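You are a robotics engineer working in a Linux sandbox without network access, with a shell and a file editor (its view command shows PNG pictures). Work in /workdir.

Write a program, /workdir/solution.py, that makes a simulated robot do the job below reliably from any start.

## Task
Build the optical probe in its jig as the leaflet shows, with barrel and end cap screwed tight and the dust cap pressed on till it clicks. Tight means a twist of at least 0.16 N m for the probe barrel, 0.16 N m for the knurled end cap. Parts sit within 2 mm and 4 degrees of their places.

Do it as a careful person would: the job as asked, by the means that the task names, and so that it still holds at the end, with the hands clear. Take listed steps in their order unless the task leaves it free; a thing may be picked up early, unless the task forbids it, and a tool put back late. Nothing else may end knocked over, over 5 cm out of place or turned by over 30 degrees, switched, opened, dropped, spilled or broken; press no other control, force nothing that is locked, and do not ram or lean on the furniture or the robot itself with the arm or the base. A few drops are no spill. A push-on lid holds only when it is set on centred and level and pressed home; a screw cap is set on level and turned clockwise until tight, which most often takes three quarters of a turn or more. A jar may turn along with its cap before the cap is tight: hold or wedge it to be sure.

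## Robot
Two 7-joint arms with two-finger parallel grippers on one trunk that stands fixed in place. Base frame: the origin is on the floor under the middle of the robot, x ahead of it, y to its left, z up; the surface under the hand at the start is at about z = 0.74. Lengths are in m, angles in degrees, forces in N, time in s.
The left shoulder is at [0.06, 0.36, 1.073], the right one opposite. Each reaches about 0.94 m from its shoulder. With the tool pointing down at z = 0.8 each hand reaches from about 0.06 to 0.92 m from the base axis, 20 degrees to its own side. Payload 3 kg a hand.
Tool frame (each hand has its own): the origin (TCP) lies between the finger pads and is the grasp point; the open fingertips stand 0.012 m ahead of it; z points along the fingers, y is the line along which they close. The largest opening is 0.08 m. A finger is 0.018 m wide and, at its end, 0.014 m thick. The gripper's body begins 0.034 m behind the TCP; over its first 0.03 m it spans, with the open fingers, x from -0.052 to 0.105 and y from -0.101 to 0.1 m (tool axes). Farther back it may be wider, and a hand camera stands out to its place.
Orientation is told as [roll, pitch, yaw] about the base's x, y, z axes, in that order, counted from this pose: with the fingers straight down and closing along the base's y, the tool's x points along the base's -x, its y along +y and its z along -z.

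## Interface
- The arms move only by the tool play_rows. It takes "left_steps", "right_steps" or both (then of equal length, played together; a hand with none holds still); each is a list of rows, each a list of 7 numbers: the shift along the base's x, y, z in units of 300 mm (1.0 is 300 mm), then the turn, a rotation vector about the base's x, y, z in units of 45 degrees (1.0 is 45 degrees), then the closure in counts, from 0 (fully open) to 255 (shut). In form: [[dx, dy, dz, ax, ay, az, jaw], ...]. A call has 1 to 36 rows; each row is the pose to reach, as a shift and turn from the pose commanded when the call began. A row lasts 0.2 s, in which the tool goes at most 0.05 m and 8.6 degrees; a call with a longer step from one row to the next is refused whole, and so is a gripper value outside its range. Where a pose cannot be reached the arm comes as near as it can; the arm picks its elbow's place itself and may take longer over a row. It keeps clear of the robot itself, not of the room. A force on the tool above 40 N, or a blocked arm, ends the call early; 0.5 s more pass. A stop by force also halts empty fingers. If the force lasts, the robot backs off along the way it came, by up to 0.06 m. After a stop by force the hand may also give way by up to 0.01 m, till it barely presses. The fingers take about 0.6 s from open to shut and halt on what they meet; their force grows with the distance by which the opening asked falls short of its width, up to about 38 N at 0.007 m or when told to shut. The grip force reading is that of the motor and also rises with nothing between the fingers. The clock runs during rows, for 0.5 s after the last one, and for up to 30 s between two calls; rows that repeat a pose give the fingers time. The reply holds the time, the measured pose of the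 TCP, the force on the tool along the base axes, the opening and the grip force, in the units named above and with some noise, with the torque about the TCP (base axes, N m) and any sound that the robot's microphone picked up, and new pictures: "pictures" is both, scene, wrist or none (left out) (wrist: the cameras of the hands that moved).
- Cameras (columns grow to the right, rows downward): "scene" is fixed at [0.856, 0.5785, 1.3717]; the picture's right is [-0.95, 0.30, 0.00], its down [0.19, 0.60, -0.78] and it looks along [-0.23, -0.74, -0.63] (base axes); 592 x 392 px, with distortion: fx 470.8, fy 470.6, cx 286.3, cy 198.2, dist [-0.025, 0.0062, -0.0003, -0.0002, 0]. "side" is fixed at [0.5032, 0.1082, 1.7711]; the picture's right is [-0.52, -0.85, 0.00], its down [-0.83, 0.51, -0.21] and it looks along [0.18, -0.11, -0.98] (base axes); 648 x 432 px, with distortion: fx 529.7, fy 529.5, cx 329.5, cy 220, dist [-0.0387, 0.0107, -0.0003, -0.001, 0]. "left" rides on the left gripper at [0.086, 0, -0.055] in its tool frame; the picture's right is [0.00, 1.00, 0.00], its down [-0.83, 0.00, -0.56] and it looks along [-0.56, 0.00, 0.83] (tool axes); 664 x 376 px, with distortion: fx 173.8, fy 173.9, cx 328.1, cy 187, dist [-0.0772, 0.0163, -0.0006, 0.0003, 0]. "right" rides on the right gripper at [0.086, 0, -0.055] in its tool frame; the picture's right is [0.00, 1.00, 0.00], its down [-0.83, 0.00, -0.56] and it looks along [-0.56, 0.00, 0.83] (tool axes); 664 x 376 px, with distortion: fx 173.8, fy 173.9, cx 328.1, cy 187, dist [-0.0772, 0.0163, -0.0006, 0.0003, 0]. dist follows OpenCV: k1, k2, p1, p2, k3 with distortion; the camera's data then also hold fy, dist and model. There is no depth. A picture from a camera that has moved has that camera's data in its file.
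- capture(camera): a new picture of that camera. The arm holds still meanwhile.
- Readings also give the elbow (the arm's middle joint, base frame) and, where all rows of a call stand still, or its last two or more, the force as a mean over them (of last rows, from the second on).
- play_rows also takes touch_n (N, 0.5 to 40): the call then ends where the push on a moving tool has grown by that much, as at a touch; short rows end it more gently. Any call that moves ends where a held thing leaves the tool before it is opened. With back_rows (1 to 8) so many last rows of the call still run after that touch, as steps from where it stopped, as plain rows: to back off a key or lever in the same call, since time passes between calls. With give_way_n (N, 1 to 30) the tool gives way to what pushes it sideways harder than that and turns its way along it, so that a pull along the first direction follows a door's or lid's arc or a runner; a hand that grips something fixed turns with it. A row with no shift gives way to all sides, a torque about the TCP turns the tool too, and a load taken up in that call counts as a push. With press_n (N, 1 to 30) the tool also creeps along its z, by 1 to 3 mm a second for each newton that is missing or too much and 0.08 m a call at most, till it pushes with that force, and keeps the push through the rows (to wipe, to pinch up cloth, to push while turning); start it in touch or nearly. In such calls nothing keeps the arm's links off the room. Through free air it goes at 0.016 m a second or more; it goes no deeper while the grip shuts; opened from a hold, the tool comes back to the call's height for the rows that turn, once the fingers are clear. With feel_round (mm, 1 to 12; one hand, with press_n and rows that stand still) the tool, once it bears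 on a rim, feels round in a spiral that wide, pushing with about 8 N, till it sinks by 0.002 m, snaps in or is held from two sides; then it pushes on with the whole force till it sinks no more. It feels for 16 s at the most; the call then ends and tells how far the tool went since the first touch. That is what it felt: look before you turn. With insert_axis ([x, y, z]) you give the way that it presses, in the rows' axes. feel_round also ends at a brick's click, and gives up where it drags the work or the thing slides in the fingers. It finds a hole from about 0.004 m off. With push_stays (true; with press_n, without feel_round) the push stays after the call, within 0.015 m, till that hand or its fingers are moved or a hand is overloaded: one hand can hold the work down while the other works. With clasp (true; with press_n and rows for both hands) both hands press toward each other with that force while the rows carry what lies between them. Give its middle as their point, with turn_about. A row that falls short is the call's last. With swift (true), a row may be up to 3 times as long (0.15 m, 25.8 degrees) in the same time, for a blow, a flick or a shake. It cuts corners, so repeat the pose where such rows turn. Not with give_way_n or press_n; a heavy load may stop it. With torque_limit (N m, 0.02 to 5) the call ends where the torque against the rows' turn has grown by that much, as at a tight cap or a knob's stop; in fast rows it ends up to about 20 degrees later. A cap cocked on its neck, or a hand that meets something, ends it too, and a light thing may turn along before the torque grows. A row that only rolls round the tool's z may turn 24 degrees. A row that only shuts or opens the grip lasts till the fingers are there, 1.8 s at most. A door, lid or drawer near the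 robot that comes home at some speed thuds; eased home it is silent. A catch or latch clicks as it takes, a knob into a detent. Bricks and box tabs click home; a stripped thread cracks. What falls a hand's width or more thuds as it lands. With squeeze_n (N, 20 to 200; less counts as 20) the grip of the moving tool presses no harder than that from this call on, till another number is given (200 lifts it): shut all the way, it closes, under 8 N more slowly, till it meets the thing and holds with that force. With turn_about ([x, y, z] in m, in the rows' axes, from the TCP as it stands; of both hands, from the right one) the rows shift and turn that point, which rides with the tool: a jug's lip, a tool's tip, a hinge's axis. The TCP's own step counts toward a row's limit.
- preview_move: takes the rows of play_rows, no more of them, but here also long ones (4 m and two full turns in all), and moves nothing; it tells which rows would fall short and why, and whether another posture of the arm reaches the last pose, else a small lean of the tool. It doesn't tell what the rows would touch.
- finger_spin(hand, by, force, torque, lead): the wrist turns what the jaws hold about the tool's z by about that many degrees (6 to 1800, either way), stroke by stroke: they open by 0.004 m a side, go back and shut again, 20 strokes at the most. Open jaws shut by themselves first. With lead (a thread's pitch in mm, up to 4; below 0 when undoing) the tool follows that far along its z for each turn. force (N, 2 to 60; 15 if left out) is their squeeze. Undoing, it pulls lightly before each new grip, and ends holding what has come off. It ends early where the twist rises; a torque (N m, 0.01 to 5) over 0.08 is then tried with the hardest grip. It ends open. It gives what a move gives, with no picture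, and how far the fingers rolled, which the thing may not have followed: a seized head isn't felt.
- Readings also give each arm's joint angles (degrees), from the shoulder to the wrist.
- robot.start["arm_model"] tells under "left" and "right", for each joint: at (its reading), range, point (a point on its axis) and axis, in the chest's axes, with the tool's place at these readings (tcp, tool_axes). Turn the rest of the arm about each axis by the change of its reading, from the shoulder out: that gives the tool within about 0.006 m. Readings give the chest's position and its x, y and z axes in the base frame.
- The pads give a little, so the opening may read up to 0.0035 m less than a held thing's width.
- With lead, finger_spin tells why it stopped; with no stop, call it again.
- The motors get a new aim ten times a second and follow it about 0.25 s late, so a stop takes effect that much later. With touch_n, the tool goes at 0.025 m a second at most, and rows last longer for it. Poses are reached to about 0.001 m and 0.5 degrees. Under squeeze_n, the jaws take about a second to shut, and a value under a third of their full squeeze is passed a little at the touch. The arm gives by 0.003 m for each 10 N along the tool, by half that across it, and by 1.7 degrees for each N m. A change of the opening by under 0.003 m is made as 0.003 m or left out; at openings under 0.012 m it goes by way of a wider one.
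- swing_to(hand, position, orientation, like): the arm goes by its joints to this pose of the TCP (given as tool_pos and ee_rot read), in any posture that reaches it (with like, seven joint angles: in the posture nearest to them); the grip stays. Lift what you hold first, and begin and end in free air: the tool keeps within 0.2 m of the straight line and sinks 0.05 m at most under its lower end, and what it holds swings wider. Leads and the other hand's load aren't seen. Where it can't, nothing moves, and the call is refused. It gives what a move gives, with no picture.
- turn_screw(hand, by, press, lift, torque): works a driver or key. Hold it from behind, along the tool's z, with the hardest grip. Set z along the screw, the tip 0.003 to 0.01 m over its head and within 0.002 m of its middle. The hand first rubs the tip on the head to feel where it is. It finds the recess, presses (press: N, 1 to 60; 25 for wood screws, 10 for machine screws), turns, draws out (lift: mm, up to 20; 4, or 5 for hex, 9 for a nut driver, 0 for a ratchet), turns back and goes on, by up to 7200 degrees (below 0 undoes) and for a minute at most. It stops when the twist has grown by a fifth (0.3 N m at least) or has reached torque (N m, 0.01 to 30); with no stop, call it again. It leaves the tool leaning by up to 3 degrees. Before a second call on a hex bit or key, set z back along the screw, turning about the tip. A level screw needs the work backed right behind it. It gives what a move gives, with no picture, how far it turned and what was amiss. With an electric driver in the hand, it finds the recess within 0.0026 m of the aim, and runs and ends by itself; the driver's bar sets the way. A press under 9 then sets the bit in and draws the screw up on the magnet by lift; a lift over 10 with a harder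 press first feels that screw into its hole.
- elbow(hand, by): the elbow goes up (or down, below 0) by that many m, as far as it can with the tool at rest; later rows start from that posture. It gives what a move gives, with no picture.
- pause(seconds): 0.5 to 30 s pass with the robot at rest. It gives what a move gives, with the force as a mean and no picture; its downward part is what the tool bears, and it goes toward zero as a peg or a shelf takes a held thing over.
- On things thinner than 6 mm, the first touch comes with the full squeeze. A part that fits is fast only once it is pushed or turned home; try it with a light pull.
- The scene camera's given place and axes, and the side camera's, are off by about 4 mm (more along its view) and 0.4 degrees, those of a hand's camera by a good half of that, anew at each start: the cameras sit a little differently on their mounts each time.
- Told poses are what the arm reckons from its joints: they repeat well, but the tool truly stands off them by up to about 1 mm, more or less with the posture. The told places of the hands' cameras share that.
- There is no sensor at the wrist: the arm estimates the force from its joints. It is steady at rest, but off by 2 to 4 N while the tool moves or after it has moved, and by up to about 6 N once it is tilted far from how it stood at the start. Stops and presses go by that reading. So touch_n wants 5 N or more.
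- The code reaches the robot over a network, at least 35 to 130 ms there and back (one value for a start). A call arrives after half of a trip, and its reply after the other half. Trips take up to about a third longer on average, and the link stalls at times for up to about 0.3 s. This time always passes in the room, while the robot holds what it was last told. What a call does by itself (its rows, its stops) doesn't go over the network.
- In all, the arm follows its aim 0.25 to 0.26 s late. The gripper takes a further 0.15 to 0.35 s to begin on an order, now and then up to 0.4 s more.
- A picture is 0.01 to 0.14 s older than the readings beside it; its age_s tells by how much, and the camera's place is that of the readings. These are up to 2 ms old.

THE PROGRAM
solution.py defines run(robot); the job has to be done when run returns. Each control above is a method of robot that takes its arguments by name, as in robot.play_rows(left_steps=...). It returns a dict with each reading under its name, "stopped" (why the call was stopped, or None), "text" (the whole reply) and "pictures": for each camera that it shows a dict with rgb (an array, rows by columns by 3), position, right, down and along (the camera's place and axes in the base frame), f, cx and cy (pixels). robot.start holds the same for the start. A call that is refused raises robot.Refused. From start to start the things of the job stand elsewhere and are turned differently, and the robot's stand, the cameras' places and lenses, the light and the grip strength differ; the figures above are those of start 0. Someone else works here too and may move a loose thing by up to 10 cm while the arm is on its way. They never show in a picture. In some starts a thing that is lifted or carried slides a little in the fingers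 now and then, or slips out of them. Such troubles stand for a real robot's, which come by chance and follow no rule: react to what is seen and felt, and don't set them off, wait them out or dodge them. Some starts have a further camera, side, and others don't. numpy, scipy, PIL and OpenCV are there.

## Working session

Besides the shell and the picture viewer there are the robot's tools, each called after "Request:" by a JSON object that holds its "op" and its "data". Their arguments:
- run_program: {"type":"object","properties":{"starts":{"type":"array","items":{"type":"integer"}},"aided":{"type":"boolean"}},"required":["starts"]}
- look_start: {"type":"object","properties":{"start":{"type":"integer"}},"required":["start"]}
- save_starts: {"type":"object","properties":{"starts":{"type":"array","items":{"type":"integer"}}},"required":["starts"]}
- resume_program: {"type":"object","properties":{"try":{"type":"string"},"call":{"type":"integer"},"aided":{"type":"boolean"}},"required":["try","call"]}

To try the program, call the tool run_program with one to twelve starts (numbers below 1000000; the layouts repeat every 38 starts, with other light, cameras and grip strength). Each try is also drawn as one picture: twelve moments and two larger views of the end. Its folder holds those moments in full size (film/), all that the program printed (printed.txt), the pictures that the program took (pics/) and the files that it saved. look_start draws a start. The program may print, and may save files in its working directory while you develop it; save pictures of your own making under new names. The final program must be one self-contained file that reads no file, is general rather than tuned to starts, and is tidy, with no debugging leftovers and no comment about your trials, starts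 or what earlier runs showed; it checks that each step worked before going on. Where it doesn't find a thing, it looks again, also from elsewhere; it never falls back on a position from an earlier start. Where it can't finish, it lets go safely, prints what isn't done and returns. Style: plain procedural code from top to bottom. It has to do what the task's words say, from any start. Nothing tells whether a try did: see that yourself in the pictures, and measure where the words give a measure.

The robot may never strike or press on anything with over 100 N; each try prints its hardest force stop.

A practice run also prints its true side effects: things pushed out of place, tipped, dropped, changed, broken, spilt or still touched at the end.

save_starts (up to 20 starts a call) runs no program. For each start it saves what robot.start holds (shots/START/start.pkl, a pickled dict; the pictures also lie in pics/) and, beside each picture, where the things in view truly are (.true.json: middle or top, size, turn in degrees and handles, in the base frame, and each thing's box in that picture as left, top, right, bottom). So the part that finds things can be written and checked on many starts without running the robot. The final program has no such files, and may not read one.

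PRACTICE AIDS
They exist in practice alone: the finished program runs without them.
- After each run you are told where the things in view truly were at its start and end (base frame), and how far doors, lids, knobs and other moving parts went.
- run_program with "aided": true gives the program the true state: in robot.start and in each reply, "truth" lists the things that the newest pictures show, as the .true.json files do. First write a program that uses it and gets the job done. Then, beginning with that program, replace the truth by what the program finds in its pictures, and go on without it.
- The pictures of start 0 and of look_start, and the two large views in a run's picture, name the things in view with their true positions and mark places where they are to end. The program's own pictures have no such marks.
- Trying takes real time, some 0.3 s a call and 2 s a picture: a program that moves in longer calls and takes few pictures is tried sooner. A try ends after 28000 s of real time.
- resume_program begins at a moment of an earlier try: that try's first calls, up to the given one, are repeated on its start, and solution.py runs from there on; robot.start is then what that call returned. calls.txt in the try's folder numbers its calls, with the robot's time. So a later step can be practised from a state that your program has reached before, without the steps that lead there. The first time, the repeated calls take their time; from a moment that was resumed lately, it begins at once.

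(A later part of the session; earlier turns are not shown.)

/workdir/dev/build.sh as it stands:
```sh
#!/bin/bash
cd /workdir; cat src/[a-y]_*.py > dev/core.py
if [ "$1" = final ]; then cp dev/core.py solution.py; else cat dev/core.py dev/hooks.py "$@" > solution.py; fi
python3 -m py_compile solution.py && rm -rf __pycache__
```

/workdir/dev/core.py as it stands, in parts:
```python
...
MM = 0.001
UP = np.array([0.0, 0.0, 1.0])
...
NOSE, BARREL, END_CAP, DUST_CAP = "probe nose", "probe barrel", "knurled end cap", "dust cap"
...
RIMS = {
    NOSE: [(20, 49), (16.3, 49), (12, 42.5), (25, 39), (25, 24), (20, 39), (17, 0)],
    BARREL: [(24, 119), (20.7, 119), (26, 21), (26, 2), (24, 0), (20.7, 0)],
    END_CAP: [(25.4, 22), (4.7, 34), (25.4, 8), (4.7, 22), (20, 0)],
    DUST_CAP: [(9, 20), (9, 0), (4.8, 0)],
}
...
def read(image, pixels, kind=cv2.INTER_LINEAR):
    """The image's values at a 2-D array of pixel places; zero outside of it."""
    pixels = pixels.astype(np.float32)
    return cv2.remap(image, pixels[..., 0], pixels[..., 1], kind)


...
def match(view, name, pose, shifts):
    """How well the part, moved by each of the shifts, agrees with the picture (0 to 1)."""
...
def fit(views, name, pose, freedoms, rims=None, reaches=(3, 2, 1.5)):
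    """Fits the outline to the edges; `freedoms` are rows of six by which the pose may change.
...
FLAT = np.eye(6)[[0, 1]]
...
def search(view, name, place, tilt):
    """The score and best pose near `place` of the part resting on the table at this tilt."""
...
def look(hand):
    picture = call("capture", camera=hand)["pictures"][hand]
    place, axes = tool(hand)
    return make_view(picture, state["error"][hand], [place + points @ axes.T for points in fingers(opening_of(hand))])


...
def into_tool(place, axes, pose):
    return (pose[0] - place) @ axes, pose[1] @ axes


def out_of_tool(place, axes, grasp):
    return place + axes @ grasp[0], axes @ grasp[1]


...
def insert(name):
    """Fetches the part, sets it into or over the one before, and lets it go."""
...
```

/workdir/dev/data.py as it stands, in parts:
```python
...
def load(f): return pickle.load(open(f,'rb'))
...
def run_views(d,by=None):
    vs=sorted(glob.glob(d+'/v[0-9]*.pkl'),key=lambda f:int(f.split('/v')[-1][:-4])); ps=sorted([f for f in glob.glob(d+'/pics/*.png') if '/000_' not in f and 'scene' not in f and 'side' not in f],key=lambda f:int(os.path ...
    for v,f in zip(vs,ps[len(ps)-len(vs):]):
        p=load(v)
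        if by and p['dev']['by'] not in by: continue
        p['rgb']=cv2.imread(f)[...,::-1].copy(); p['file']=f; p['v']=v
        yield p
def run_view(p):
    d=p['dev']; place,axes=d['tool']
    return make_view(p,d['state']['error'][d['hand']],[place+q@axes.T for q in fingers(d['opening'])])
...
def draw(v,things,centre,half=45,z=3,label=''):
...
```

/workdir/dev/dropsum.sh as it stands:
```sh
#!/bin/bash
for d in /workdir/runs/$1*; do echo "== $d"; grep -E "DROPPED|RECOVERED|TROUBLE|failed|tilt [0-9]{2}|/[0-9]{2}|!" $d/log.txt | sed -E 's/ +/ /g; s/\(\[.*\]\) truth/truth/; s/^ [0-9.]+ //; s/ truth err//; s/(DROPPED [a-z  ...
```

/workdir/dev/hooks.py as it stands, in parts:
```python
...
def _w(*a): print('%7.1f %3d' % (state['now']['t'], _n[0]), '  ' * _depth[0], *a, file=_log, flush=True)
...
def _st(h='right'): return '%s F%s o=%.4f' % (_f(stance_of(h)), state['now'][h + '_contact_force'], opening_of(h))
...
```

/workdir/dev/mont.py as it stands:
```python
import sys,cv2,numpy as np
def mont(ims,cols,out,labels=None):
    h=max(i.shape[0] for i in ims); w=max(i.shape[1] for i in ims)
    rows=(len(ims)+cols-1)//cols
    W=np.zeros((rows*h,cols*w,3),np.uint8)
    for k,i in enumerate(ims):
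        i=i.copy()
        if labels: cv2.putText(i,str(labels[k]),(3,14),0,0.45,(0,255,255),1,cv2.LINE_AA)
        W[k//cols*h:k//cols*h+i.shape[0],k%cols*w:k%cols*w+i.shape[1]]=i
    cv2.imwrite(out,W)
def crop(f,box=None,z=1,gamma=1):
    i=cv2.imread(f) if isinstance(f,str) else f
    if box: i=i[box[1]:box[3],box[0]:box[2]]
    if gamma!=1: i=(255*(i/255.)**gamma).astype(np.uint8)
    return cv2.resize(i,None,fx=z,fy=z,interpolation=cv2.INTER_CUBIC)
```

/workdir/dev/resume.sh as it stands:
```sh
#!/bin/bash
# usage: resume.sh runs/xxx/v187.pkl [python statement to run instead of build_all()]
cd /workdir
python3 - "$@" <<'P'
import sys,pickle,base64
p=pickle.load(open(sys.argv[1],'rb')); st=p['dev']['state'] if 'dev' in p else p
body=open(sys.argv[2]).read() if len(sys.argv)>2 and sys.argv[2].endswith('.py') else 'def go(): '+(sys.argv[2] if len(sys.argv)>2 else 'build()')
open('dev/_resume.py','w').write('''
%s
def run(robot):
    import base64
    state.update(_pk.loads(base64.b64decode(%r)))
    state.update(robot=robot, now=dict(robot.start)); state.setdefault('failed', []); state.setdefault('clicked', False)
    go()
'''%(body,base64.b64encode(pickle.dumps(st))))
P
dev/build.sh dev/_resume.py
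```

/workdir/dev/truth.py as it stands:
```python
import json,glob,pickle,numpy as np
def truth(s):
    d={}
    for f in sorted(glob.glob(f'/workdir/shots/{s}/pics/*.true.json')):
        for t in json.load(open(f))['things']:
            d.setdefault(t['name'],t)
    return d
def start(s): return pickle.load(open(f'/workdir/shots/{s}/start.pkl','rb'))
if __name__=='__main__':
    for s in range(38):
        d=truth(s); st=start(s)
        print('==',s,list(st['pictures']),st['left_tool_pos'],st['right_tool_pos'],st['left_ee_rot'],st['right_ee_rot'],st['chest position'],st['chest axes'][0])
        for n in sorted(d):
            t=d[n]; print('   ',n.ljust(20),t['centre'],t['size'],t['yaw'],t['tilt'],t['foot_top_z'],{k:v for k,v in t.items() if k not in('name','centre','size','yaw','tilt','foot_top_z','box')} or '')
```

```bash
cd /workdir; python3 - <<'E'
import glob,re
for d in sorted(glob.glob('runs/0[23]*')):
    try: L=open(d+'/log.txt').read().split('\n')
    except: continue
    for i,l in enumerate(L):
        if ' push_in ' in l:
            j=i+1; seq=[]
            while j<len(L) and re.search(r' press |togo|heard|SOUND',L[j]):
                if 'feel_round' in L[j]: seq.append('FR')
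                m=re.search(r'togo (\S+) \[(\S+) (\S+)',L[j])
                if m: seq.append(m[1])
                j+=1
            if 'FR' in seq: print(d[5:],l.split('push_in')[1][:16],seq[:9])
E
grep -c " push_in " runs/035*/log.txt | cut -d: -f2 | paste -sd+ | bc; awk '($2>=120 && $2<=184)' runs/035_start67/log.txt | grep -E "off|togo|slid|truth|grasp" | sed -E 's/ +/ /g' | cut -c1-150; grep -A1 measure_jig runs/035_start67/log.txt | tail -1 | cut -c1-170
```

```text
020_start6  dust cap 0.008 ['12.4', '12.4', 'FR']
030_start5  black baffle ri ['3.6', '3.6', 'FR', '2.7', '2.7']
030_start8  probe barrel 0. ['111.5', '111.4', 'FR', '110.9', '111.2', 'FR', '110.4', '110.3', 'FR']
035_start11  black baffle ri ['3.3', '3.3', 'FR', '1.8', '1.7']
035_start20  probe barrel 0. ['109.1', '109.0', 'FR', '108.7', '108.5', 'FR', '24.2', '4.5']
035_start67  red aperture st ['4.9', '4.9', 'FR', '4.0', '3.9', 'FR', '3.9', '3.9', 'FR']
 227.2 121 -> ([0.7221 0.1267 0.74] [0 0 1]) truth err [0.1 1.7 0. ] tilt 0/0
 246.1 130 -> None grasp (([0.0005 0 0.0226] [0 -0 -1]) ([0.0011 0.0006 0.0231] [0 0 -1])) o=0.0393
 265.4 137 -> ([0.5393 0.1319 0.74] [0 0 1]) truth err [-0.7 1.9 0. ] tilt 0/0
 278.1 147 -> None grasp (([-0.0006 0 0.0227] [0.0035 -0 -1]) ([-0.0028 0.0013 0.0245] [0.0035 0 -1])) o=0.0395
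 286.8 152 check_grasp right
 286.8 153 -> slid [0. 1.2 0. ] truth err [ 0. 1.5 -0.1] tilt 0/0
 296.0 159 -> None togo -0.2 [0.6607 -0.1484 0.8335 0.3 -0.1 0] F[0.3, -1.0, 9.7] o=0.0395
 307.1 167 -> None off [1.44 0.96] truth err [0.7 2. 0. ] tilt 0/0
 310.2 169 -> ([0.6873 -0.3212 0.74] [0 0 1]) truth err [0.3 1.8 0. ] tilt 0/0
 322.3 179 -> None grasp (([0.0006 0 0.0201] [-0.0035 -0 -1]) ([-0.0005 0.0012 0.0211] [-0.0035 -0 -1])) o=0.0384
 330.6 184 check_grasp right
   74.3  29    -> None [ 0.6603 -0.1479  0.776 ] 30.1 [ 0.5  1.3 -0.7  5.2  3.  -2.7]bash: bc: command not found
```

```bash
cd /workdir; grep -h " push_in " runs/035*/log.txt runs/030*/log.txt | wc -l;  awk '($2>=410 && $2<=440)' runs/030_start8/log.txt | grep -E "off|togo|slid|truth|grasp|press" | sed -E 's/ +/ /g' | cut -c1-150; n=$(grep -m1 "push_in probe barrel" runs/035_start20/log.txt | awk '{print $2}');  awk -v n=$n '($2>=n-8 && $2<=n+9)' runs/035_start20/log.txt | grep -E "off|togo|slid|truth|grasp|press" | sed -E 's/ +/ /g' | cut -c1-150; for s in 035_start20 030_start8; do grep -E "None off" runs/$s/log.txt | sed -E 's/.*None //' | cut -c1-50; done
```

```text
151
 713.4 412 -> ([0.75 -0.3463 0.74] [0 0 1]) truth err [0. 1.7 0.5] tilt 0/0
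 721.7 418 -> None grasp (([0.001 0 0.106] [-0.0017 -0 -1]) ([-0.005 0.0006 0.1085] [-0.0017 -0 -1])) o=0.0488
 730.1 423 check_grasp right
 730.1 424 -> slid [ 4.9 1.5 -2.1] truth err [-4.9 2.4 1.6] tilt 1/0
 736.3 429 press 10 24
 741.6 430 -> None togo 111.5 [0.7179 -0.1487 1.006 -0.1 -0.3 0] F[0.3, -2.0, 7.2] o=0.0488
 741.6 430 press 10 24
 747.0 431 -> None togo 111.4 [0.718 -0.1489 1.006 -0.1 -0.3 0] F[0.2, -1.6, 7.4] o=0.0488
 747.0 431 press 12 3 feel_round=3
 763.7 432 -> None togo 110.9 [0.7177 -0.1462 1.006 -0.9028 -0.4 -0.4] F[0.2, -3.9, 7.8] o=0.0488
 763.7 432 press 10 24
 769.1 433 -> None togo 111.2 [0.7183 -0.1456 1.006 -0.3021 -0.3 -0.4] F[-0.7, -2.9, 6.8] o=0.0488
 769.1 433 press 12 3 feel_round=3
 785.9 434 -> None togo 110.4 [0.7182 -0.1434 1.005 -0.8 -0 -0.1] F[-0.8, -1.3, 5.3] o=0.0488
 785.9 434 press 10 24
 791.2 435 -> None togo 110.3 [0.7187 -0.1427 1.005 -0.4 0 -0.1] F[-0.6, -0.3, 7.4] o=0.0488
 791.2 435 press 12 3 feel_round=3
 810.2 436 -> None togo 24.2 [0.7181 -0.1453 0.9191 -1.382 -5.803 -1.791] F[-2.4, -1.0, -2.0] o=0.0488
 810.2 436 press 10 16
 813.9 437 -> None togo 6.8 [0.7192 -0.1459 0.9017 -1.784 -6.203 -1.69] F[-10.0, -3.0, 8.0] o=0.0488
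 513.4 302 check_grasp right
 513.4 303 -> slid [0. 1.3 0. ] truth err [-1.3 2.6 -0.3] tilt 1/0
 519.8 308 press 10 24
 525.2 309 -> None togo 109.1 [0.6096 -0.1003 1.006 -0.4026 0.3 0.5] F[0.1, -1.1, 7.6] o=0.0473
 525.2 309 press 10 24
 530.6 310 -> None togo 109.0 [0.6097 -0.1003 1.006 -0.4021 0.2 0.6] F[-0.1, -0.8, 7.9] o=0.0473
 530.6 310 press 12 3 feel_round=3
 547.4 311 -> None togo 108.7 [0.6097 -0.0971 1.006 -1.303 0.4 0.4] F[-1.2, 1.0, 8.6] o=0.0473
 547.4 311 press 10 24
 552.8 312 -> None togo 108.5 [0.6096 -0.0978 1.006 -0.4005 0.1 0.3] F[-1.1, 1.1, 9.1] o=0.0473
 552.8 312 press 12 3 feel_round=3
 570.6 313 -> None togo 24.2 [0.6077 -0.0965 0.9213 -1.444 -0.9011 -2.8] F[-1.2, 1.7, -2.0] o=0.0473
 570.6 313 press 10 16
 574.5 314 -> None togo 4.5 [0.6082 -0.0961 0.9017 -1.428 -0.8005 -2] F[-1.9, 3.2, 7.6] o=0.0473
off [0.09 0.07] truth err [-1.3  1.6  0.5] tilt 0/
off [0.78 0.28] truth err [-1.6  1.8  0. ] tilt 0/
off [0.49 0.33] truth err [-0.9  1.8  0. ] tilt 0/
off [0.95 1.22] truth err [-1.4  1.7  0. ] tilt 0/
off [1.17 1.41] truth err [-1.2  1.9  0.5] tilt 0/
off [1.68 0.81] truth err [-0.7  1.3  0. ] tilt 0/
off [1.81 1.37] truth err [-1.6  1.9  0.5] tilt 0/
off [0.5 1. ] truth err [-1.9  1.5  0. ] tilt 0/0
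off [0.15 0.03] truth err [-1.2  1.5  0.5] tilt 0/
off [0.73 0.13] truth err [-0.7  1.6  0. ] tilt 0/
off [0.01 0.39] truth err [-1.4  1.9  0. ] tilt 0/
off [-0.02  0.13] truth err [0.1 2.1 0.5] tilt 0/0
off [0.16 0.6 ] truth err [0.3 2.6 0. ] tilt 0/0
off [0.87 0.22] truth err [0.  2.2 0. ] tilt 0/0
off [ 1.13 -0.02] truth err [0.3 2.  0. ] tilt 0/0
off [ 0.91 -0.75] truth err [0.1 2.3 0.5] tilt 0/0
off [ 0.57 -0.58] truth err [-0.3  2.4  0. ] tilt 
off [1.28 0.36] truth err [0.4 2.4 0.5] tilt 0/0
off [2.04 1.17] truth err [0.2 2.2 0. ] tilt 0/0
off [0.36 0.07] truth err [0.5 2.1 0.5] tilt 0/0
off [0.19 0.13] truth err [0.3 2.1 0. ] tilt 0/0
```

```bash
cd /workdir; python3 - <<'E'
import glob,re,numpy as np
np.set_printoptions(precision=1,suppress=True)
E=[]
for d in sorted(glob.glob('runs/03[05]*')+glob.glob('runs/020*')):
    L=open(d+'/log.txt').read().split('\n'); name=None; off=None
    for i,l in enumerate(L):
        m=re.search(r' take \w+ (.*?) \[',l)
        if m: name=m[1]
        m=re.search(r'slid \[(.*?)\] truth err \[(.*?)\] tilt (\d+)',l)
        if m:
            s=np.array(m[1].split(),float); e=np.array(m[2].split(),float)
            tg=[re.search(r'togo (\S+)',x)[1] for x in L[i:i+14] if 'togo' in x][:4]
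            if abs(s[0])+abs(s[2])>0 or abs(e[2])>1.2 or int(m[3])>1: print(d[5:],name[:12],'slid',s,'err',e,'tilt',m[3],tg)
E
```

```text
030_start5 blue lens ce slid [ 2.8 -0.1 -3.3] err [-5.1 -0.1  2.9] tilt 0 ['6.0', '2.9']
030_start5 black baffle slid [ 3.3 -0.1 -4. ] err [-5.7 -0.3  3.8] tilt 0 ['3.6', '3.6', '2.7', '2.7']
030_start8 blue lens ce slid [-0.8  2.   2.1] err [ 0.8  2.8 -2.7] tilt 0 ['-2.2']
030_start8 pressure rin slid [-0.9  1.9 -1.2] err [-0.5  1.9  1. ] tilt 0 ['0.8']
030_start8 probe barrel slid [ 4.9  1.5 -2.1] err [-4.9  2.4  1.6] tilt 1 ['111.5', '111.4', '110.9', '111.2']
035_start10 dust cap slid [ 0.  -1.7  0. ] err [-1.2 -1.1  0. ] tilt 2 ['1.6']
035_start11 black baffle slid [ 2.8  1.6 -0.9] err [-2.9  2.   3.3] tilt 1 ['3.3', '3.3', '1.8', '1.7']
035_start20 dust cap slid [0.  1.8 0. ] err [-1.3  2.4 -0.6] tilt 2 ['0.3']
035_start67 green lens c slid [-2.8  1.3  3.6] err [ 2.4  2.4 -3.2] tilt 0 ['-1.6']
035_start67 purple filte slid [-0.7  0.9  2.9] err [ 1.1  1.8 -0.2] tilt 0 ['-1.2']
035_start8 pressure rin slid [-0.9  2.  -0.6] err [-0.8  2.5  0.8] tilt 1 ['0.3']
035_start9 green lens c slid [ 0.1  1.1 -1.4] err [-0.6  1.5  1.3] tilt 0 ['1.0']
```

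```bash
cd /workdir; cat > dev/slides.py <<'E'
import sys,glob,pickle,numpy as np
np.set_printoptions(precision=1,suppress=True)
R=[]
for d in sorted(sum([glob.glob('/workdir/runs/%s*'%a) for a in sys.argv[1:]],[])):
    first=None
    for v in sorted(glob.glob(d+'/v*.pkl')):
        p=pickle.load(open(v,'rb'))['dev']; h=p['hand']; name=p['state']['held'].get(h)
        if not name or not p['truth']: continue
        t=[t for t in p['truth'] if t['name']==name]
        if not t: continue
        place,axes=p['tool']; q=(np.array(t[0]['centre'])-place)@axes*1000
        if p['by']=='take': first=q,t[0]['tilt']
        elif first:
            R.append(q-first[0])
            if np.abs(q-first[0]).max()>1.9 or t[0]['tilt']>1: print(d[14:],v[-7:-4],name[:14],q-first[0],'tilt',t[0]['tilt'])
R=np.array(R); print(len(R),R.mean(0),R.std(0))
E
python3 dev/slides.py 020 030 035
```

```text
035_start10 455 dust cap [-0.7 -1.   0. ] tilt 2
035_start11 220 black baffle r [ 0.2 -0.7  2.5] tilt 1
035_start20 382 dust cap [ 0.  -0.3 -0.6] tilt 2
035_start67 310 purple filter  [0.3 0.1 3.1] tilt 0
215 [-0.   0.   0.1] [0.5 0.5 0.5]
```

```bash
cd /workdir; ls runs/035_start67/film | tr '\n' ' '; sed -n '180,206p' runs/035_start67/calls.txt | tr '\n' ';'
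```

```text
00_0s.png 01_58s.png 02_98s.png 03_126s.png 04_158s.png 05_227s.png 06_284s.png 07_399s.png 08_510s.png 09_633s.png 10_964s.png 11_1048s.png 180 325.8 s play_rows;181 327.0 s play_rows;182 328.2 s play_rows;183 329.4 s play_rows;184 330.6 s play_rows;185 330.7 s capture;186 332.2 s play_rows;187 333.4 s play_rows;188 334.6 s play_rows;189 335.8 s play_rows;190 337.0 s play_rows;191 339.8 s play_rows;192 342.0 s play_rows;193 358.8 s play_rows;194 361.0 s play_rows;195 377.9 s play_rows;196 380.1 s play_rows;197 396.9 s play_rows;198 399.1 s play_rows;199 415.9 s play_rows;200 418.1 s play_rows;201 434.9 s play_rows;202 437.1 s play_rows;203 453.9 s play_rows;204 456.9 s play_rows;205 459.2 s play_rows;206 460.4 s play_rows;
```

```bash
cd /workdir; cat > dev/go.py <<'E'
def go():
    for k in range(1):
        v=look('right'); _w('now', _st(), _T['red aperture stop'], _T.get('spacer tube'), _T.get('blue lens cell'))
E
dev/resume.sh runs/035_start67/s190.pkl dev/go.py
```

```text
(no output)
```

Request:
{"op": "resume_program", "data": {"try": "035_start67", "call": 194, "aided": true}}

```text
start 67: the program ran to its end; ended at 361 s after 1 calls; force stops 0; side effects: op stop is still touched; picture: runs/036_start67/film.png
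truly, at the start (base frame, m): probe nose middle [0.55, -0.102, 0.764], turned -44.0 degrees; blue lens cell middle [0.547, -0.248, 0.751], turned 61.0 degrees; spacer tube middle [0.722, 0.125, 0.753], turned 112.0 degrees; red aperture stop middle [0.687, -0.323, 0.749], turned 22.0 degrees; green lens cell middle [0.509, 0.259, 0.75], turned -123.0 degrees; black baffle ring middle [0.489, -0.316, 0.749], turned -106.0 degrees; purple filter cell middle [0.445, 0.079, 0.749], turned -9.0 degrees; pressure ring middle [0.785, -0.221, 0.749], turned 57.0 degrees; probe barrel middle [0.731, -0.125, 0.765], turned -87.0 degrees; knurled end cap middle [0.739, -0.483, 0.757], turned -114.0 degrees; dust cap middle [0.816, -0.057, 0.75], turned -4.0 degrees
truly, at the end (base frame, m): probe nose middle [0.66, -0.15, 0.776], turned -30.0 degrees; blue lens cell middle [0.66, -0.151, 0.806], turned 64.0 degrees; spacer tube middle [0.66, -0.151, 0.824], turned 124.0 degrees; red aperture stop middle [0.66, -0.151, 0.84], turned 15.0 degrees; green lens cell middle [0.509, 0.259, 0.75], turned -123.0 degrees; black baffle ring middle [0.489, -0.316, 0.749], turned -106.0 degrees; purple filter cell middle [0.445, 0.079, 0.749], turned -9.0 degrees; pressure ring middle [0.785, -0.221, 0.749], turned 57.0 degrees; probe barrel middle [0.632, 0.038, 0.765], turned -140.0 degrees; knurled end cap middle [0.739, -0.483, 0.757], turned -114.0 degrees; dust cap middle [0.75, -0.322, 0.75], turned -8.0 degrees; probe leaflet middle [0.973, -0.1, 0.873], turned -90.0 degrees
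```

```bash
cd /workdir; cat dev/rings.py | head -30; python3 dev/rings.py 035 2>&1 | tail -30 | cut -c1-200
```

```text
import sys,re,glob
for d in sorted(glob.glob('/workdir/runs/'+sys.argv[1]+'*')):
    print(d); L=open(d+'/log.txt').read().split('\n'); out=''
    for i,l in enumerate(L):
        l2=re.sub(r' +',' ',l)
        if 'measure_jig' in l: print(re.sub(r' +',' ',L[i+1]))
        if ' insert ' in l: print(out); out=l.split('insert ')[1][:8].ljust(9)
        if ' locate ' in L[i-1] and 'truth err' in l: out+=' loc'+re.search(r'truth err (\[.*?\])',l2).group(1)
        if ' check_grasp ' in L[i-1]: out+=' slide'+l2.split('->')[1].replace('truth err','')
        if ' feel_top ' in l:
            k=[x for x in L[i:i+6] if re.search(r'-> -?[0-9]',x)]
            if k: out+=' top %.1f'%(1000*float(k[0].split('->')[1]))
        if 'None off' in l: out+=' off'+l2.split('off')[1].split('tilt')[0].replace('truth err','')
    print(out)
knurled   loc[1. 2. 0.] slide slid [0. 1.1 0. ]  [1.1 2. 0. ] tilt 0/0 top 0.4 off [ 0.27 -0.65]  [0.6 1.4 0. ] 
dust cap  loc[0.9 2.9 0. ] slide slid [0. 1.3 0. ]  [0.1 2.3 0.1] tilt 0/0 top -0.0 off [ 0.12 -0.1 ]  [0.4 2. 0. ] 
/workdir/runs/035_start8
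 73.1 29 -> None [ 0.7102 -0.148 0.776 ] 30.1 [ 0.8 3.2 -6.5 2.2 4.2 -0.7]
 loc[0. 2. 0.5] loc[-0.3 1.6 0. ]
probe no  loc[ 0.4 -3.7 0.5] loc[-0.7 2.1 0.5] slide slid [0. 1.7 0. ]  [0.3 1.8 0.4] tilt 0/0 slide slid [0. 1.6 0. ]  [-0.1 2.2 -0.4] tilt 0/0 top -0.3 off [-0.26 0.04]  [-0. 2.1 0.5] 
blue len  loc[0.4 1.8 0. ] slide slid [0. 1.5 0. ]  [ 0.2 1.9 -0.1] tilt 1/0 top -0.1 off [0.41 0.47]  [0.7 2.5 0. ] 
spacer t  loc[0.1 2.1 0. ] slide slid [0. 1.9 0. ]  [ 1.4 2. -0.1] tilt 1/0 top -0.1 off [ 0.46 -0.51]  [-0.3 2.5 0. ] 
red aper  loc[0.4 2.1 0. ] slide slid [0. 2.1 0. ]  [1. 2.2 0.4] tilt 0/0 top -0.0 off [ 0.53 -0.02]  [0.8 2. 0. ] 
green le  loc[0.3 2.4 0.5] loc[0.3 2.4 0.5] slide slid [0. 1.6 0. ]  [0.2 2.7 0.2] tilt 0/0 top -0.2 off [ 0.84 -0.25]  [0.1 2.8 0.5] 
black ba  loc[0.5 2.2 0. ] slide slid [0. 1.7 0. ]  [-0.1 1.8 0.2] tilt 1/0 top -0.1 off [0.81 0.14]  [0.1 2.2 0. ] 
purple f  loc[-0.3 1.9 0.5] slide slid [0. 1.6 0. ]  [0.5 1.7 0.2] tilt 0/0 top -0.0 off [0.43 0.87]  [0.7 1.9 0.5] 
pressure  loc[-0.1 2.2 0. ] slide slid [-0.9 2. -0.6]  [-0.8 2.5 0.8] tilt 1/0 top -0.2 off [0.81 0.28]  [0.1 2.3 0. ] 
probe ba  loc[0.7 3. 0.3] loc[0.1 2.1 0.5] slide slid [0. 1.8 0. ]  [ 0.3 2.8 -0.2] tilt 0/0 top -0.2 off [0.34 0.03]  [0.6 2.1 0.5] 
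knurled   loc[-0. 2. 0.] slide slid [0. 1.9 0. ]  [0.2 2.6 0.3] tilt 0/0 top -0.4 off [ 0.05 -0.05]  [0.3 2. 0. ] 
dust cap  loc[-0.1 1.9 0. ] slide slid [0. 2.2 0. ]  [ 0.3 2.1 -0.9] tilt 0/0 top 1.1 off [0.3 0.08]  [ 0.5 2.1 -1. ] 
/workdir/runs/035_start9
 74.7 29 -> None [ 0.7112 -0.1985 0.776 ] 29.8 [ 2.7 0.1 -3.1 5. 5.9 -0.5]
 loc[1.4 2.1 0. ]
probe no  loc[0.9 1.8 0.5] slide slid [0. 1.5 0. ]  [ 1.4 1.1 -0.2] tilt 0/0 slide slid [0. 1.7 0. ]  [1.2 1.8 0.2] tilt 0/0 top 0.4 off [-0.02 0.11]  [1.2 1.6 0.5] 
blue len  loc[1.7 1.4 0. ] slide slid [0. 1.2 0. ]  [ 1.3 1.5 -0. ] tilt 0/0 top 0.2 off [0.41 0.43]  [1.7 1.9 0. ] 
spacer t  loc[ 3.7 -0.2 0. ] loc[1.8 1.6 0. ] slide slid [0. 1.1 0. ]  [1.1 1.5 0.3] tilt 0/0 top 0.2 off [-0.03 1.02]  [1.2 1.5 0. ] 
red aper  loc[1. 1.7 0. ] slide slid [0. 1.2 0. ]  [0.5 0.8 0.1] tilt 0/0 top 0.3 off [1.11 0.2 ]  [1.4 1.7 0. ] 
green le  loc[1.3 1.3 0.5] slide slid [ 0.1 1.1 -1.4]  [-0.6 1.5 1.3] tilt 0/0 top -0.0 off [1.86 0.84]  [1.1 1.3 0.5] 
black ba  loc[1.1 2.2 0. ] slide slid [0. 1.9 0. ]  [ 0.9 1.8 -0.5] tilt 0/0 top 0.2 off [2.54 0.85]  [1.8 1.4 0. ] 
purple f  loc[1.2 2.5 0.5] loc[1.5 1.6 0.5] slide slid [0. 1.2 0. ]  [ 0.9 1. -0. ] tilt 0/0 top 0.3 off [2.01 1.29]  [1.3 1.8 0.5] 
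pressure  loc[0.6 1.6 0. ] slide slid [0. 1.4 0. ]  [ 1.6 1.6 -0.1] tilt 0/0 top -0.1 off [1.92 1.44]  [1.2 1.9 0. ] 
probe ba  loc[0.9 1.7 0.3] loc[1. 1.6 0.3] slide slid [0. 1.6 0. ]  [ 1.3 1.5 -0.2] tilt 0/0 top 0.1 off [ 0.18 -0.02]  [1.4 1.5 0.5] 
knurled   loc[1.4 1.7 0. ] slide slid [0. 1.4 0. ]  [1.6 1. 0.2] tilt 1/0 top 0.2 off [0.22 0.05]  [1.5 1.6 0. ] 
dust cap  loc[1.1 1.7 0. ] slide slid [0. 1.6 0. ]  [ 0.4 1.1 -0.4] tilt 0/0 top 0.4 off [-0.2 0.2]  [1. 1.7 0. ] 
```

```bash
cd /workdir; sed -n 1,25p dev/t18.py; sed -n 1,40p dev/data.py
```

```text
from data import *
import sys
d=sys.argv[1]; want=[int(x) for x in sys.argv[2].split(',')]
ims=[]
for p in run_views(d):
    n=int(os.path.basename(p['v'])[1:-4])
    if n not in want: continue
    v=run_view(p); st=p['dev']['state']; state.update(st)
    im=v['rgb'].astype(np.uint8)[...,::-1].copy()
    for name,pose in st['loose'].items():
        for q in project(v,outline(name,pose,v['place'],spacing=6)[0]): cv2.circle(im,(int(q[0]),int(q[1])),0,(0,255,255),-1)
    cv2.putText(im,'%d %s'%(n,p['dev']['by']),(5,15),0,0.5,(0,0,255),1)
    ims.append(im)
mont(ims,2,'view/a.png')
import sys,glob,pickle,os; sys.path.insert(0,'/workdir/dev')
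import core
from core import *
from truth import truth,start
np.set_printoptions(suppress=True,precision=3,linewidth=170)
def load(f): return pickle.load(open(f,'rb'))
def true_pose(t):
    n=t['name']; axis=leaning(t['yaw'],t['tilt']) if t['tilt']>3 else UP
    if t['tilt']<=3: return np.array([*t['centre'][:2],t['foot_top_z'][0]]),UP
    return np.array(t['centre'])-axis*HEIGHT[n]/2,axis
def tool_from(p):
    ax=np.column_stack([p['right'],p['down'],p['along']])
    C=np.array([[0,1,0],[-0.829,0,-0.559],[-0.559,0,0.829]]).T
    R=ax@C.T; return np.array(p['position'])-R@CAMERA,R
def view_of(p,err=np.zeros(6),opening=0.08):
    place,axes=tool_from(p)
    return make_view(p,err,[place+q@axes.T for q in fingers(opening)])
def run_views(d,by=None):
    vs=sorted(glob.glob(d+'/v[0-9]*.pkl'),key=lambda f:int(f.split('/v')[-1][:-4])); ps=sorted([f for f in glob.glob(d+'/pics/*.png') if '/000_' not in f and 'scene' not in f and 'side' not in f],key=lambda f:int(os.path.basename(f).split('_')[0]))
    for v,f in zip(vs,ps[len(ps)-len(vs):]):
        p=load(v)
        if by and p['dev']['by'] not in by: continue
        p['rgb']=cv2.imread(f)[...,::-1].copy(); p['file']=f; p['v']=v
        yield p
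def run_view(p):
    d=p['dev']; place,axes=d['tool']
    return make_view(p,d['state']['error'][d['hand']],[place+q@axes.T for q in fingers(d['opening'])])
def samples():
    for s in range(38):
        st=start(s); T=truth(s)
        for h in ('left','right'): yield 's%d%s'%(s,h[0]),st['pictures'][h],T
    for d in sorted(glob.glob('/workdir/runs/008*')):
        for f in sorted(glob.glob(d+'/*.pkl')):
            if f.endswith('T.pkl'): continue
            p=load(f); yield d[-2:]+os.path.basename(f)[:-4],p,{t['name']:t for t in p['reading']['truth']}
def draw(v,things,centre,half=45,z=3,label=''):
    u=project(v,np.array(centre)[None])[0]; x0,y0=int(u[0])-half,int(u[1])-half
    im=cv2.warpAffine(v['rgb'],np.float32([[z,0,-z*x0+(z-1)/2],[0,z,-z*y0+(z-1)/2]]),(2*half*z,2*half*z),flags=cv2.INTER_CUBIC)
    im=(255*(np.clip(im,0,255)/255)**0.7).astype(np.uint8)[...,::-1].copy()
    for n,pose in things:
```

```bash
cd /workdir; cat > dev/t30.py <<'E'
from data import *
import sys
def seen(view,name,place,axes,grasp,paint):
    foot,axis=out_of_tool(place,axes,grasp)
    slides=np.array([[0,y,z] for y in range(-3,4) for z in np.arange(-4,12,0.5)])*MM
    sc=match(view if paint else {**view,'paint':None},name,(foot,axis),slides@axes.T)-8*np.linalg.norm(slides,axis=1)
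    pose,sh=fit([view],name,(foot+axes@slides[sc.argmax()],axis),np.c_[axes.T[1:],np.zeros((2,3))],reaches=(2,1.5,1.5))
    return into_tool(place,axes,pose)
R=[]
for d in sorted(sum([glob.glob('/workdir/runs/%s*'%a) for a in sys.argv[1:]],[])):
    first=None; pend=None
    for p in run_views(d,('take','check_grasp')):
        D=p['dev']; h=D['hand']; name=D['state']['held'].get(h)
        if not name or not D['truth']: continue
        t=[t for t in D['truth'] if t['name']==name]
        if not t: continue
        place,axes=D['tool']; q=(np.array(t[0]['centre'])-place)@axes*1000
        if D['by']=='take': pend=p,q; first=None; continue
        if first is None:
            P=pend[0]; g=P['dev']['state']['grasp']; v0=run_view(P)
            first=[seen(v0,name,*P['dev']['tool'],g,k) for k in (0,1)]
        v=run_view(p); out=[]
        for k in (0,1):
            a=seen(v,name,place,axes,g,k); out+=[(a[0]-first[k][0])[1]*1000,(a[0]-first[k][0])[2]*1000,(a[0]-g[0])[2]*1000]
        R.append((d[14:],p['v'][-7:-4],name,np.array(out),q-pend[1]))
pickle.dump(R,open('/tmp/t30_%s.pkl'%sys.argv[1],'wb'))
E
export OMP_NUM_THREADS=1; cd dev; (python3 t30.py 035_start1 & python3 t30.py 030 035_start2 035_start5 035_start6 035_start8 035_start9; wait) 2>&1 | tail; python3 - <<'E'
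import pickle,glob,numpy as np
np.set_printoptions(precision=1,suppress=True)
R=sum([pickle.load(open(f,'rb')) for f in glob.glob('/tmp/t30_*.pkl')],[])
A=np.array([r[3] for r in R]); print(len(R),'median',np.median(A,0),'mad',1.48*np.median(np.abs(A-np.median(A,0)),0))
for r in R:
    if np.abs(r[3][[0,1,3,4]]).max()>1.0 or abs(r[4][2])>2: print(r[0],r[1],r[2][:12],r[3],'truth',r[4])
E
```

```text
165 median [-0.  -0.  -0.1 -0.  -0.  -0.1] mad [0.4 0.5 0.4 0.4 0.5 0.4]
035_start10 078 probe nose [ 0.3 -0.2 -0.1  0.3 -1.2 -1.1] truth [ 0.6  0.9 -1. ]
035_start10 109 blue lens ce [-0.3  0.3  0.5  1.4  2.1  0.5] truth [0.4 0.6 0.9]
035_start10 236 black baffle [-0.6  1.3 -0.5 -0.6  1.3 -0.5] truth [ 0.2  0.3 -0.4]
035_start11 220 black baffle [-0.5  1.1  1.4 -0.5  1.2  1.5] truth [ 0.2 -0.7  2.5]
035_start11 270 pressure rin [-0.7 -0.2 -0.8  1.  -1.  -1.6] truth [0.5 0.2 0.3]
035_start11 370 knurled end  [1.6 1.3 0.2 1.6 1.3 0.2] truth [-0.5 -0.7  0.2]
035_start11 425 dust cap [-1.1  0.6  0.6 -1.1  0.6  0.6] truth [ 0.  -0.1  0.4]
035_start13 182 spacer tube [-1.1 -0.6 -0.7 -1.1 -0.6 -0.7] truth [-0.5 -0.4  0.2]
035_start13 249 green lens c [ 0.2 -1.2 -1.4  0.2 -1.2 -1.4] truth [-0.6 -0.4  0.8]
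035_start13 281 black baffle [ 0.3 -1.3 -1.1  0.3 -1.3 -1.1] truth [-0.4  0.7  0.5]
035_start13 356 pressure rin [ 0.1 -0.9 -1.1  1.4 -2.6 -2.9] truth [-0.5 -0.1 -0.6]
035_start13 411 probe barrel [ 0.1  1.7 -0.3  0.1  1.7 -0.3] truth [-0.8 -0.5 -0.2]
035_start15 056 probe nose [ 0.4 -1.5 -1.4  0.4 -1.5 -1.4] truth [ 0.3 -0.5 -0.1]
035_start15 084 blue lens ce [ 1.1 -2.5 -2.7  1.  -2.5 -2.7] truth [ 0.3 -0.6  0.1]
035_start15 409 probe barrel [ 0.3  1.5 -0.2  0.1 -0.3 -0.2] truth [-0.4 -0.1  0.4]
035_start17 098 probe nose [-0.2 -1.3 -1.2 -0.2 -1.3 -1.2] truth [-0.6  0.3  0.3]
035_start17 129 blue lens ce [-0.4 -0.2 -0.6 -0.1 -2.1 -2.5] truth [-0.2 -0.5 -0.5]
035_start17 291 pressure rin [ 0.6 -0.4 -0.5  1.4 -1.9 -2.1] truth [-1.  -0.8 -0.3]
035_start19 343 probe barrel [-0.2  2.  -0.2 -0.2  2.  -0.2] truth [-0.5  0.2  1.1]
035_start19 409 dust cap [-1.5  1.2  0.1 -1.5  1.2  0.1] truth [1.1 0.2 0.1]
030_start5 104 blue lens ce [ 0.1 -1.6 -2.   0.1 -1.6 -2. ] truth [-0.4 -0.2 -0.4]
030_start5 141 blue lens ce [-0.3 -0.1  0.1  1.2  1.9  0.1] truth [0.  0.1 0.2]
030_start5 266 black baffle [-1.1 -2.  -2.1 -1.   0.1 -0. ] truth [-0.5  0.6 -0.2]
030_start5 330 pressure rin [-0.8 -0.9 -1.   0.  -1.1 -1.2] truth [-0.1  0.2 -0.2]
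030_start5 512 dust cap [-1.5 -0.1 -0.1 -1.5 -0.1 -0.1] truth [-0.3 -0.9 -0.7]
030_start8 138 blue lens ce [ 0.3 -0.2 -0.2 -0.5 -2.1 -2.2] truth [ 0.6 -0.  -0.5]
030_start8 171 blue lens ce [-0.2  0.4  0.3  0.2 -1.3 -1.7] truth [-0.2  0.4 -0.1]
030_start8 301 black baffle [-0.  -1.  -1.2  0.1  0.2 -0. ] truth [-0.1  0.5 -0.5]
030_start8 369 pressure rin [ 0.3 -2.6 -3.   0.3 -2.7 -3.1] truth [ 0.3  0.5 -0.2]
030_start8 472 knurled end  [ 0.2  1.5 -0.2  0.2  1.5 -0.2] truth [0.3 0.  0.2]
035_start20 074 blue lens ce [ 0.2 -0.3 -0.7  0.  -2.3 -2.7] truth [-0.2  0.2  0.1]
035_start20 191 black baffle [ 0.4 -1.5 -1.3  4.3 -4.7 -1.3] truth [ 0.9 -0.2 -0.3]
035_start52 111 probe nose [-0.4 -1.1 -0.9 -0.4 -1.1 -0.9] truth [-0.4  0.2 -1. ]
035_start67 107 blue lens ce [ 0.5 -1.9 -1.8  0.5 -1.9 -1.8] truth [-0.3  0.9 -0. ]
035_start67 310 purple filte [-0.1  2.3  2.4 -0.1  2.3  2.4] truth [0.3 0.1 3.1]
035_start67 378 probe barrel [ 0.4  1.1 -0.   0.1 -0.3 -0. ] truth [ 0.9 -0.   0.2]
035_start8 129 blue lens ce [-0.4 -0.5 -0.3 -1.  -1.5 -2.5] truth [-0.2 -0.1 -0.1]
035_start8 320 pressure rin [ 0.3 -2.2 -2.   0.2 -2.2 -2.1] truth [-0.6 -0.2  0.3]
035_start9 094 blue lens ce [ 0.4  0.1  0.4  2.4 -2.4 -2. ] truth [-0.5  0.1  0. ]
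035_start9 185 green lens c [-0.6 -2.9 -2.8 -1.1 -1.2 -1.1] truth [-0.3 -0.9  0.4]
035_start9 344 probe barrel [ 0.5  1.6 -0.3  0.5  1.6 -0.3] truth [0.7 0.9 0.3]
```

```bash
cd /workdir/dev; cat > t31.py <<'E'
from data import *
import sys
ims=[]
for d in sorted(sum([glob.glob('/workdir/runs/%s*'%a) for a in sys.argv[1:]],[])):
    ys=[]
    for p in run_views(d,('check_grasp',)):
        D=p['dev']; h=D['hand']; name=D['state']['held'].get(h); place,axes=D['tool']; g=D['state']['as taken'][0]
        v=run_view(p); foot,axis=out_of_tool(place,axes,g)
        slides=np.array([[0,y,z] for y in range(-3,4) for z in np.arange(-2,12,0.5)])*MM
        sc=match({**v,'paint':None},name,(foot,axis),slides@axes.T)-8*np.linalg.norm(slides,axis=1)
        pose,sh=fit([v],name,(foot+axes@slides[sc.argmax()],axis),np.c_[axes.T[1:],np.zeros((2,3))],reaches=(2,1.5,1.5))
        y=(into_tool(place,axes,pose)[0]-g[0])[1]*1000
        if name==BARREL:
            p2,sh2=fit([v],name,pose,[[1,0,0,0,0,0],[0,1,0,0,0,0],[0,0,0,1,0,0],[0,0,0,0,1,0]],reaches=(2,1.5,1.5,1.5))
            f=into_tool(place,axes,p2); top=f[0]+f[1]*0.106
            p3,sh3=fit([v],name,pose,FLAT,RIMS[name][2:5],reaches=(2,1.5,1.5))
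            t=[t for t in D['truth'] if t['name']==name][0]
            print(d[14:],'median y %.1f barrel y %.1f'%(np.median(ys),y),'foot',(f[0]-g[0])[:2]*1000,'top',top[:2]*1000,'rims',(into_tool(place,axes,p3)[0]-g[0])[:2]*1000,'tilt',t['tilt'],'ys',np.round(ys,1))
            if d[-3:] in ('t20','rt8'): ims.append(draw(v,[(name,pose)],pose[0]+0.02*UP,60,4))
        ys.append(y)
mont(ims,3,'/workdir/view/a.png')
E
sed -i 's/precision=3/precision=3/' data.py; python3 - <<'E' 2>&1 | cut -c1-200
import sys,runpy,numpy as np
sys.argv=['t31','030','035']; sys.path.insert(0,'.')
import data; np.set_printoptions(precision=1,suppress=True,linewidth=200); runpy.run_path('t31.py')
E
```

```text
030_start5 median y 0.1 barrel y 0.0 foot [-0.8 -0. ] top [0.2 0. ] rims [-0.7 -0. ] tilt 0 ys [ 0.7  0.2  0.3 -0.2 -0.2  0.1  0.3  0.4 -0.4 -0.7]
030_start8 median y 2.2 barrel y 1.8 foot [-1.   0.7] top [1.  2.1] rims [-1.   1.1] tilt 1 ys [2.  1.8 2.5 2.2 2.2 1.9 2.2 2.1 2.2 2.5]
035_start10 median y -1.2 barrel y -0.8 foot [-1.1 -0.7] top [ 0.3 -0.8] rims [-0.8 -0.7] tilt 0 ys [-1.1 -1.1 -1.3 -1.2 -1.4 -1.3 -1.7 -1.1 -0.9]
035_start11 median y 1.7 barrel y 1.2 foot [-1.5  1.5] top [0.  1.2] rims [-1.2  1.4] tilt 1 ys [1.6 1.8 1.8 1.7 1.7 1.9 1.7 1.8 1. ]
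035_start13 median y -0.1 barrel y 0.2 foot [-0.9  0.4] top [0.7 0.3] rims [-0.9  0.5] tilt 0 ys [-0.1 -0.1 -0.2 -0.3  0.2 -0.  -0.2 -0.4 -0.1]
035_start15 median y 1.7 barrel y 1.5 foot [-1.2  0.9] top [0.1 1.8] rims [-1.4  1.4] tilt 1 ys [1.7 1.1 1.7 1.7 1.9 1.4 2.1 1.4 1.7]
035_start17 median y 1.0 barrel y 1.2 foot [-0.7  1.3] top [0.2 1.3] rims [-0.5  1.3] tilt 0 ys [0.8 0.9 1.1 1.1 0.7 1.  1.4 0.9 1.4]
035_start19 median y 1.3 barrel y 0.8 foot [-1.1  0.9] top [0.7 0.9] rims [-1.   1.1] tilt 0 ys [1.3 1.  1.1 1.4 1.3 1.3 1.4 1.1 1. ]
035_start20 median y 1.6 barrel y 1.3 foot [-1.   0.7] top [-0.   1.8] rims [-1.1  1.1] tilt 1 ys [1.5 1.7 2.1 1.7 1.4 1.6 1.8 1.4 1.6]
035_start52 median y -1.1 barrel y -0.7 foot [-2.1 -0.1] top [ 0.5 -0.8] rims [-1.6 -0.2] tilt 0 ys [-0.9 -0.9 -0.9 -1.3 -1.3 -1.3 -1.1 -1.3 -1. ]
035_start67 median y 1.6 barrel y 1.1 foot [-0.5  0.4] top [-0.   1.4] rims [-0.6  0.7] tilt 1 ys [1.5 1.6 1.6 1.5 1.6 1.3 1.6 1.  1.2 1.6]
035_start8 median y 1.9 barrel y 1.8 foot [-0.9  1.4] top [-0.3  1.9] rims [-0.9  1.7] tilt 0 ys [2.1 2.  1.9 1.9 2.1 1.9 1.6 1.9 2. ]
035_start9 median y 1.5 barrel y 1.6 foot [-1.1  1.2] top [0.5 1.8] rims [-1.2  1.4] tilt 0 ys [1.6 1.8 1.3 1.3 1.5 1.3 1.6 1.3 1.5]
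```

View /workdir/view/a.png

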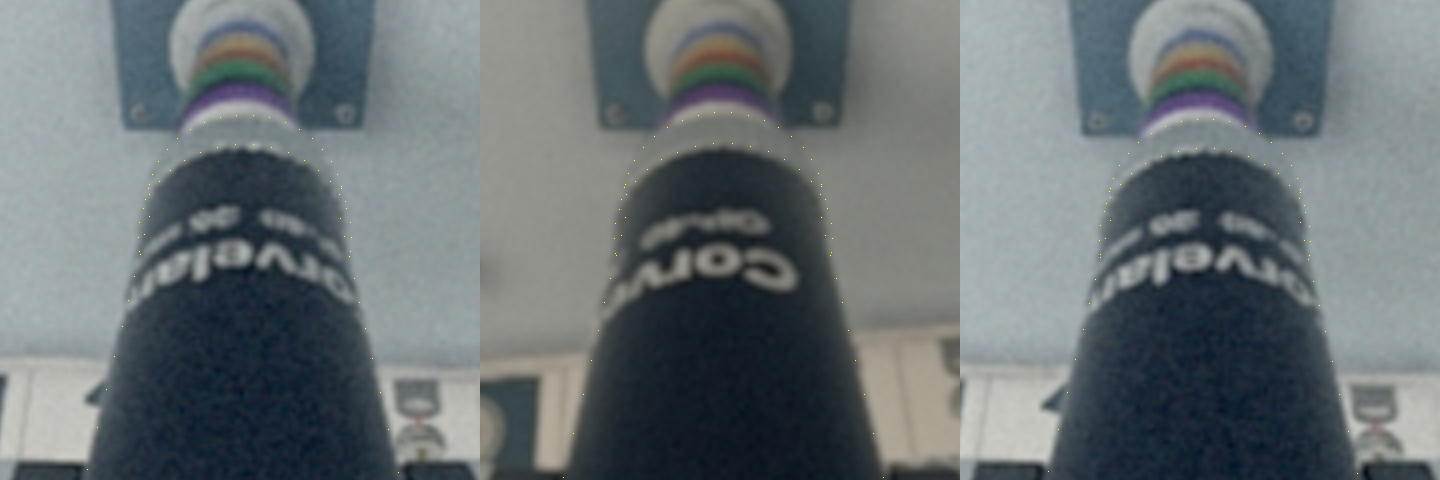

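```bash
cd /workdir; python3 - <<'E'
import glob,re,numpy as np,collections
T=collections.defaultdict(list)
for d in sorted(glob.glob('runs/035*')):
    L=open(d+'/log.txt').read().split('\n')
    for i,l in enumerate(L):
        if ' push_in ' in l:
            j=i+1; seq=[]
            while j<len(L) and re.search(r' press |togo|heard|SOUND',L[j]):
                m=re.search(r'togo (\S+)',L[j])
                if m: seq.append(float(m[1]))
                j+=1
            T[l.split('push_in ')[1][:9]].append(seq[-1])
for k,v in T.items(): print(k,sorted(v))
E
cat dev/drop.py dev/dropsum.sh
```

```text
probe nos [-0.3, -0.2, -0.2, -0.2, -0.1, -0.1, -0.1, -0.0, 0.0, 0.0, 0.1, 0.4]
blue lens [-0.5, -0.4, -0.4, -0.2, -0.2, -0.1, -0.1, -0.1, -0.1, 0.0, 0.1, 0.1]
spacer tu [-0.6, -0.5, -0.3, -0.3, -0.2, -0.2, -0.1, -0.1, -0.1, 0.0, 0.1, 0.2]
red apert [-1.0, -0.7, -0.7, -0.3, -0.3, -0.3, -0.2, 0.0, 0.1, 0.1, 0.1, 4.4]
green len [-1.6, -1.1, -0.8, -0.5, -0.4, -0.3, -0.1, -0.1, 0.0, 0.3, 1.0]
black baf [-0.8, -0.6, -0.2, -0.2, -0.2, -0.2, -0.1, -0.1, -0.1, -0.1, 1.7]
purple fi [-1.2, -0.9, -0.8, -0.8, -0.8, -0.5, -0.4, -0.3, -0.3, -0.0, 0.1]
pressure  [-0.6, -0.5, -0.4, -0.4, -0.3, -0.3, -0.3, -0.2, -0.2, -0.1, 0.3]
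probe bar [4.3, 4.3, 4.3, 4.5, 4.6, 4.6, 4.6, 4.6, 4.7, 4.7, 4.9]
knurled e [4.1, 4.3, 4.3, 4.3, 4.4, 4.4, 4.4, 4.5, 4.5, 4.7, 4.8]
dust cap  [0.1, 0.1, 0.1, 0.2, 0.3, 0.3, 0.8, 0.8, 1.0, 1.1, 1.6]

def build():
    rng = np.random.default_rng(int(state['jig'][0] * 1e5))
    for name in DROPS:
        try:
            fetch(name)
            spot = next(spots_for('right', name, state['grasp'], 0, stance_of('right')))
            spot = raised(spot, rng.uniform(0.07, 0.1))
            for tilt in rng.permutation([-35, -50, 50, 65]):
                spot[4] = tilt
                if route('right', stance_of('right'), spot, 0.05, [hull_of(name, state['grasp'])]): break
            travel('right', spot)
            del state['held']['right']; set_jaws('right', 0.08); call('pause', seconds=2)
            state['last'][name], state['rests'][name] = tool('right')[0], RESTS[name]
            _w('DROPPED', name, _f(spot))
        except Trouble as t:
            _w('setup failed', t); make_safe(); continue
        for k in range(2):
            try:
                make_safe(); fetch(name); _w('RECOVERED', name); break
            except Trouble as t: pass
        try: make_safe()
        except Trouble: pass
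DROPS = ['blue lens cell', END_CAP, DUST_CAP, 'pressure ring', 'black baffle ring', 'spacer tube']
#!/bin/bash
for d in /workdir/runs/$1*; do echo "== $d"; grep -E "DROPPED|RECOVERED|TROUBLE|failed|tilt [0-9]{2}|/[0-9]{2}|!" $d/log.txt | sed -E 's/ +/ /g; s/\(\[.*\]\) truth/truth/; s/^ [0-9.]+ //; s/ truth err//; s/(DROPPED [a-z ]+).*/\1/; s/ az .*//' | cut -c1-${2:-120}; done
```

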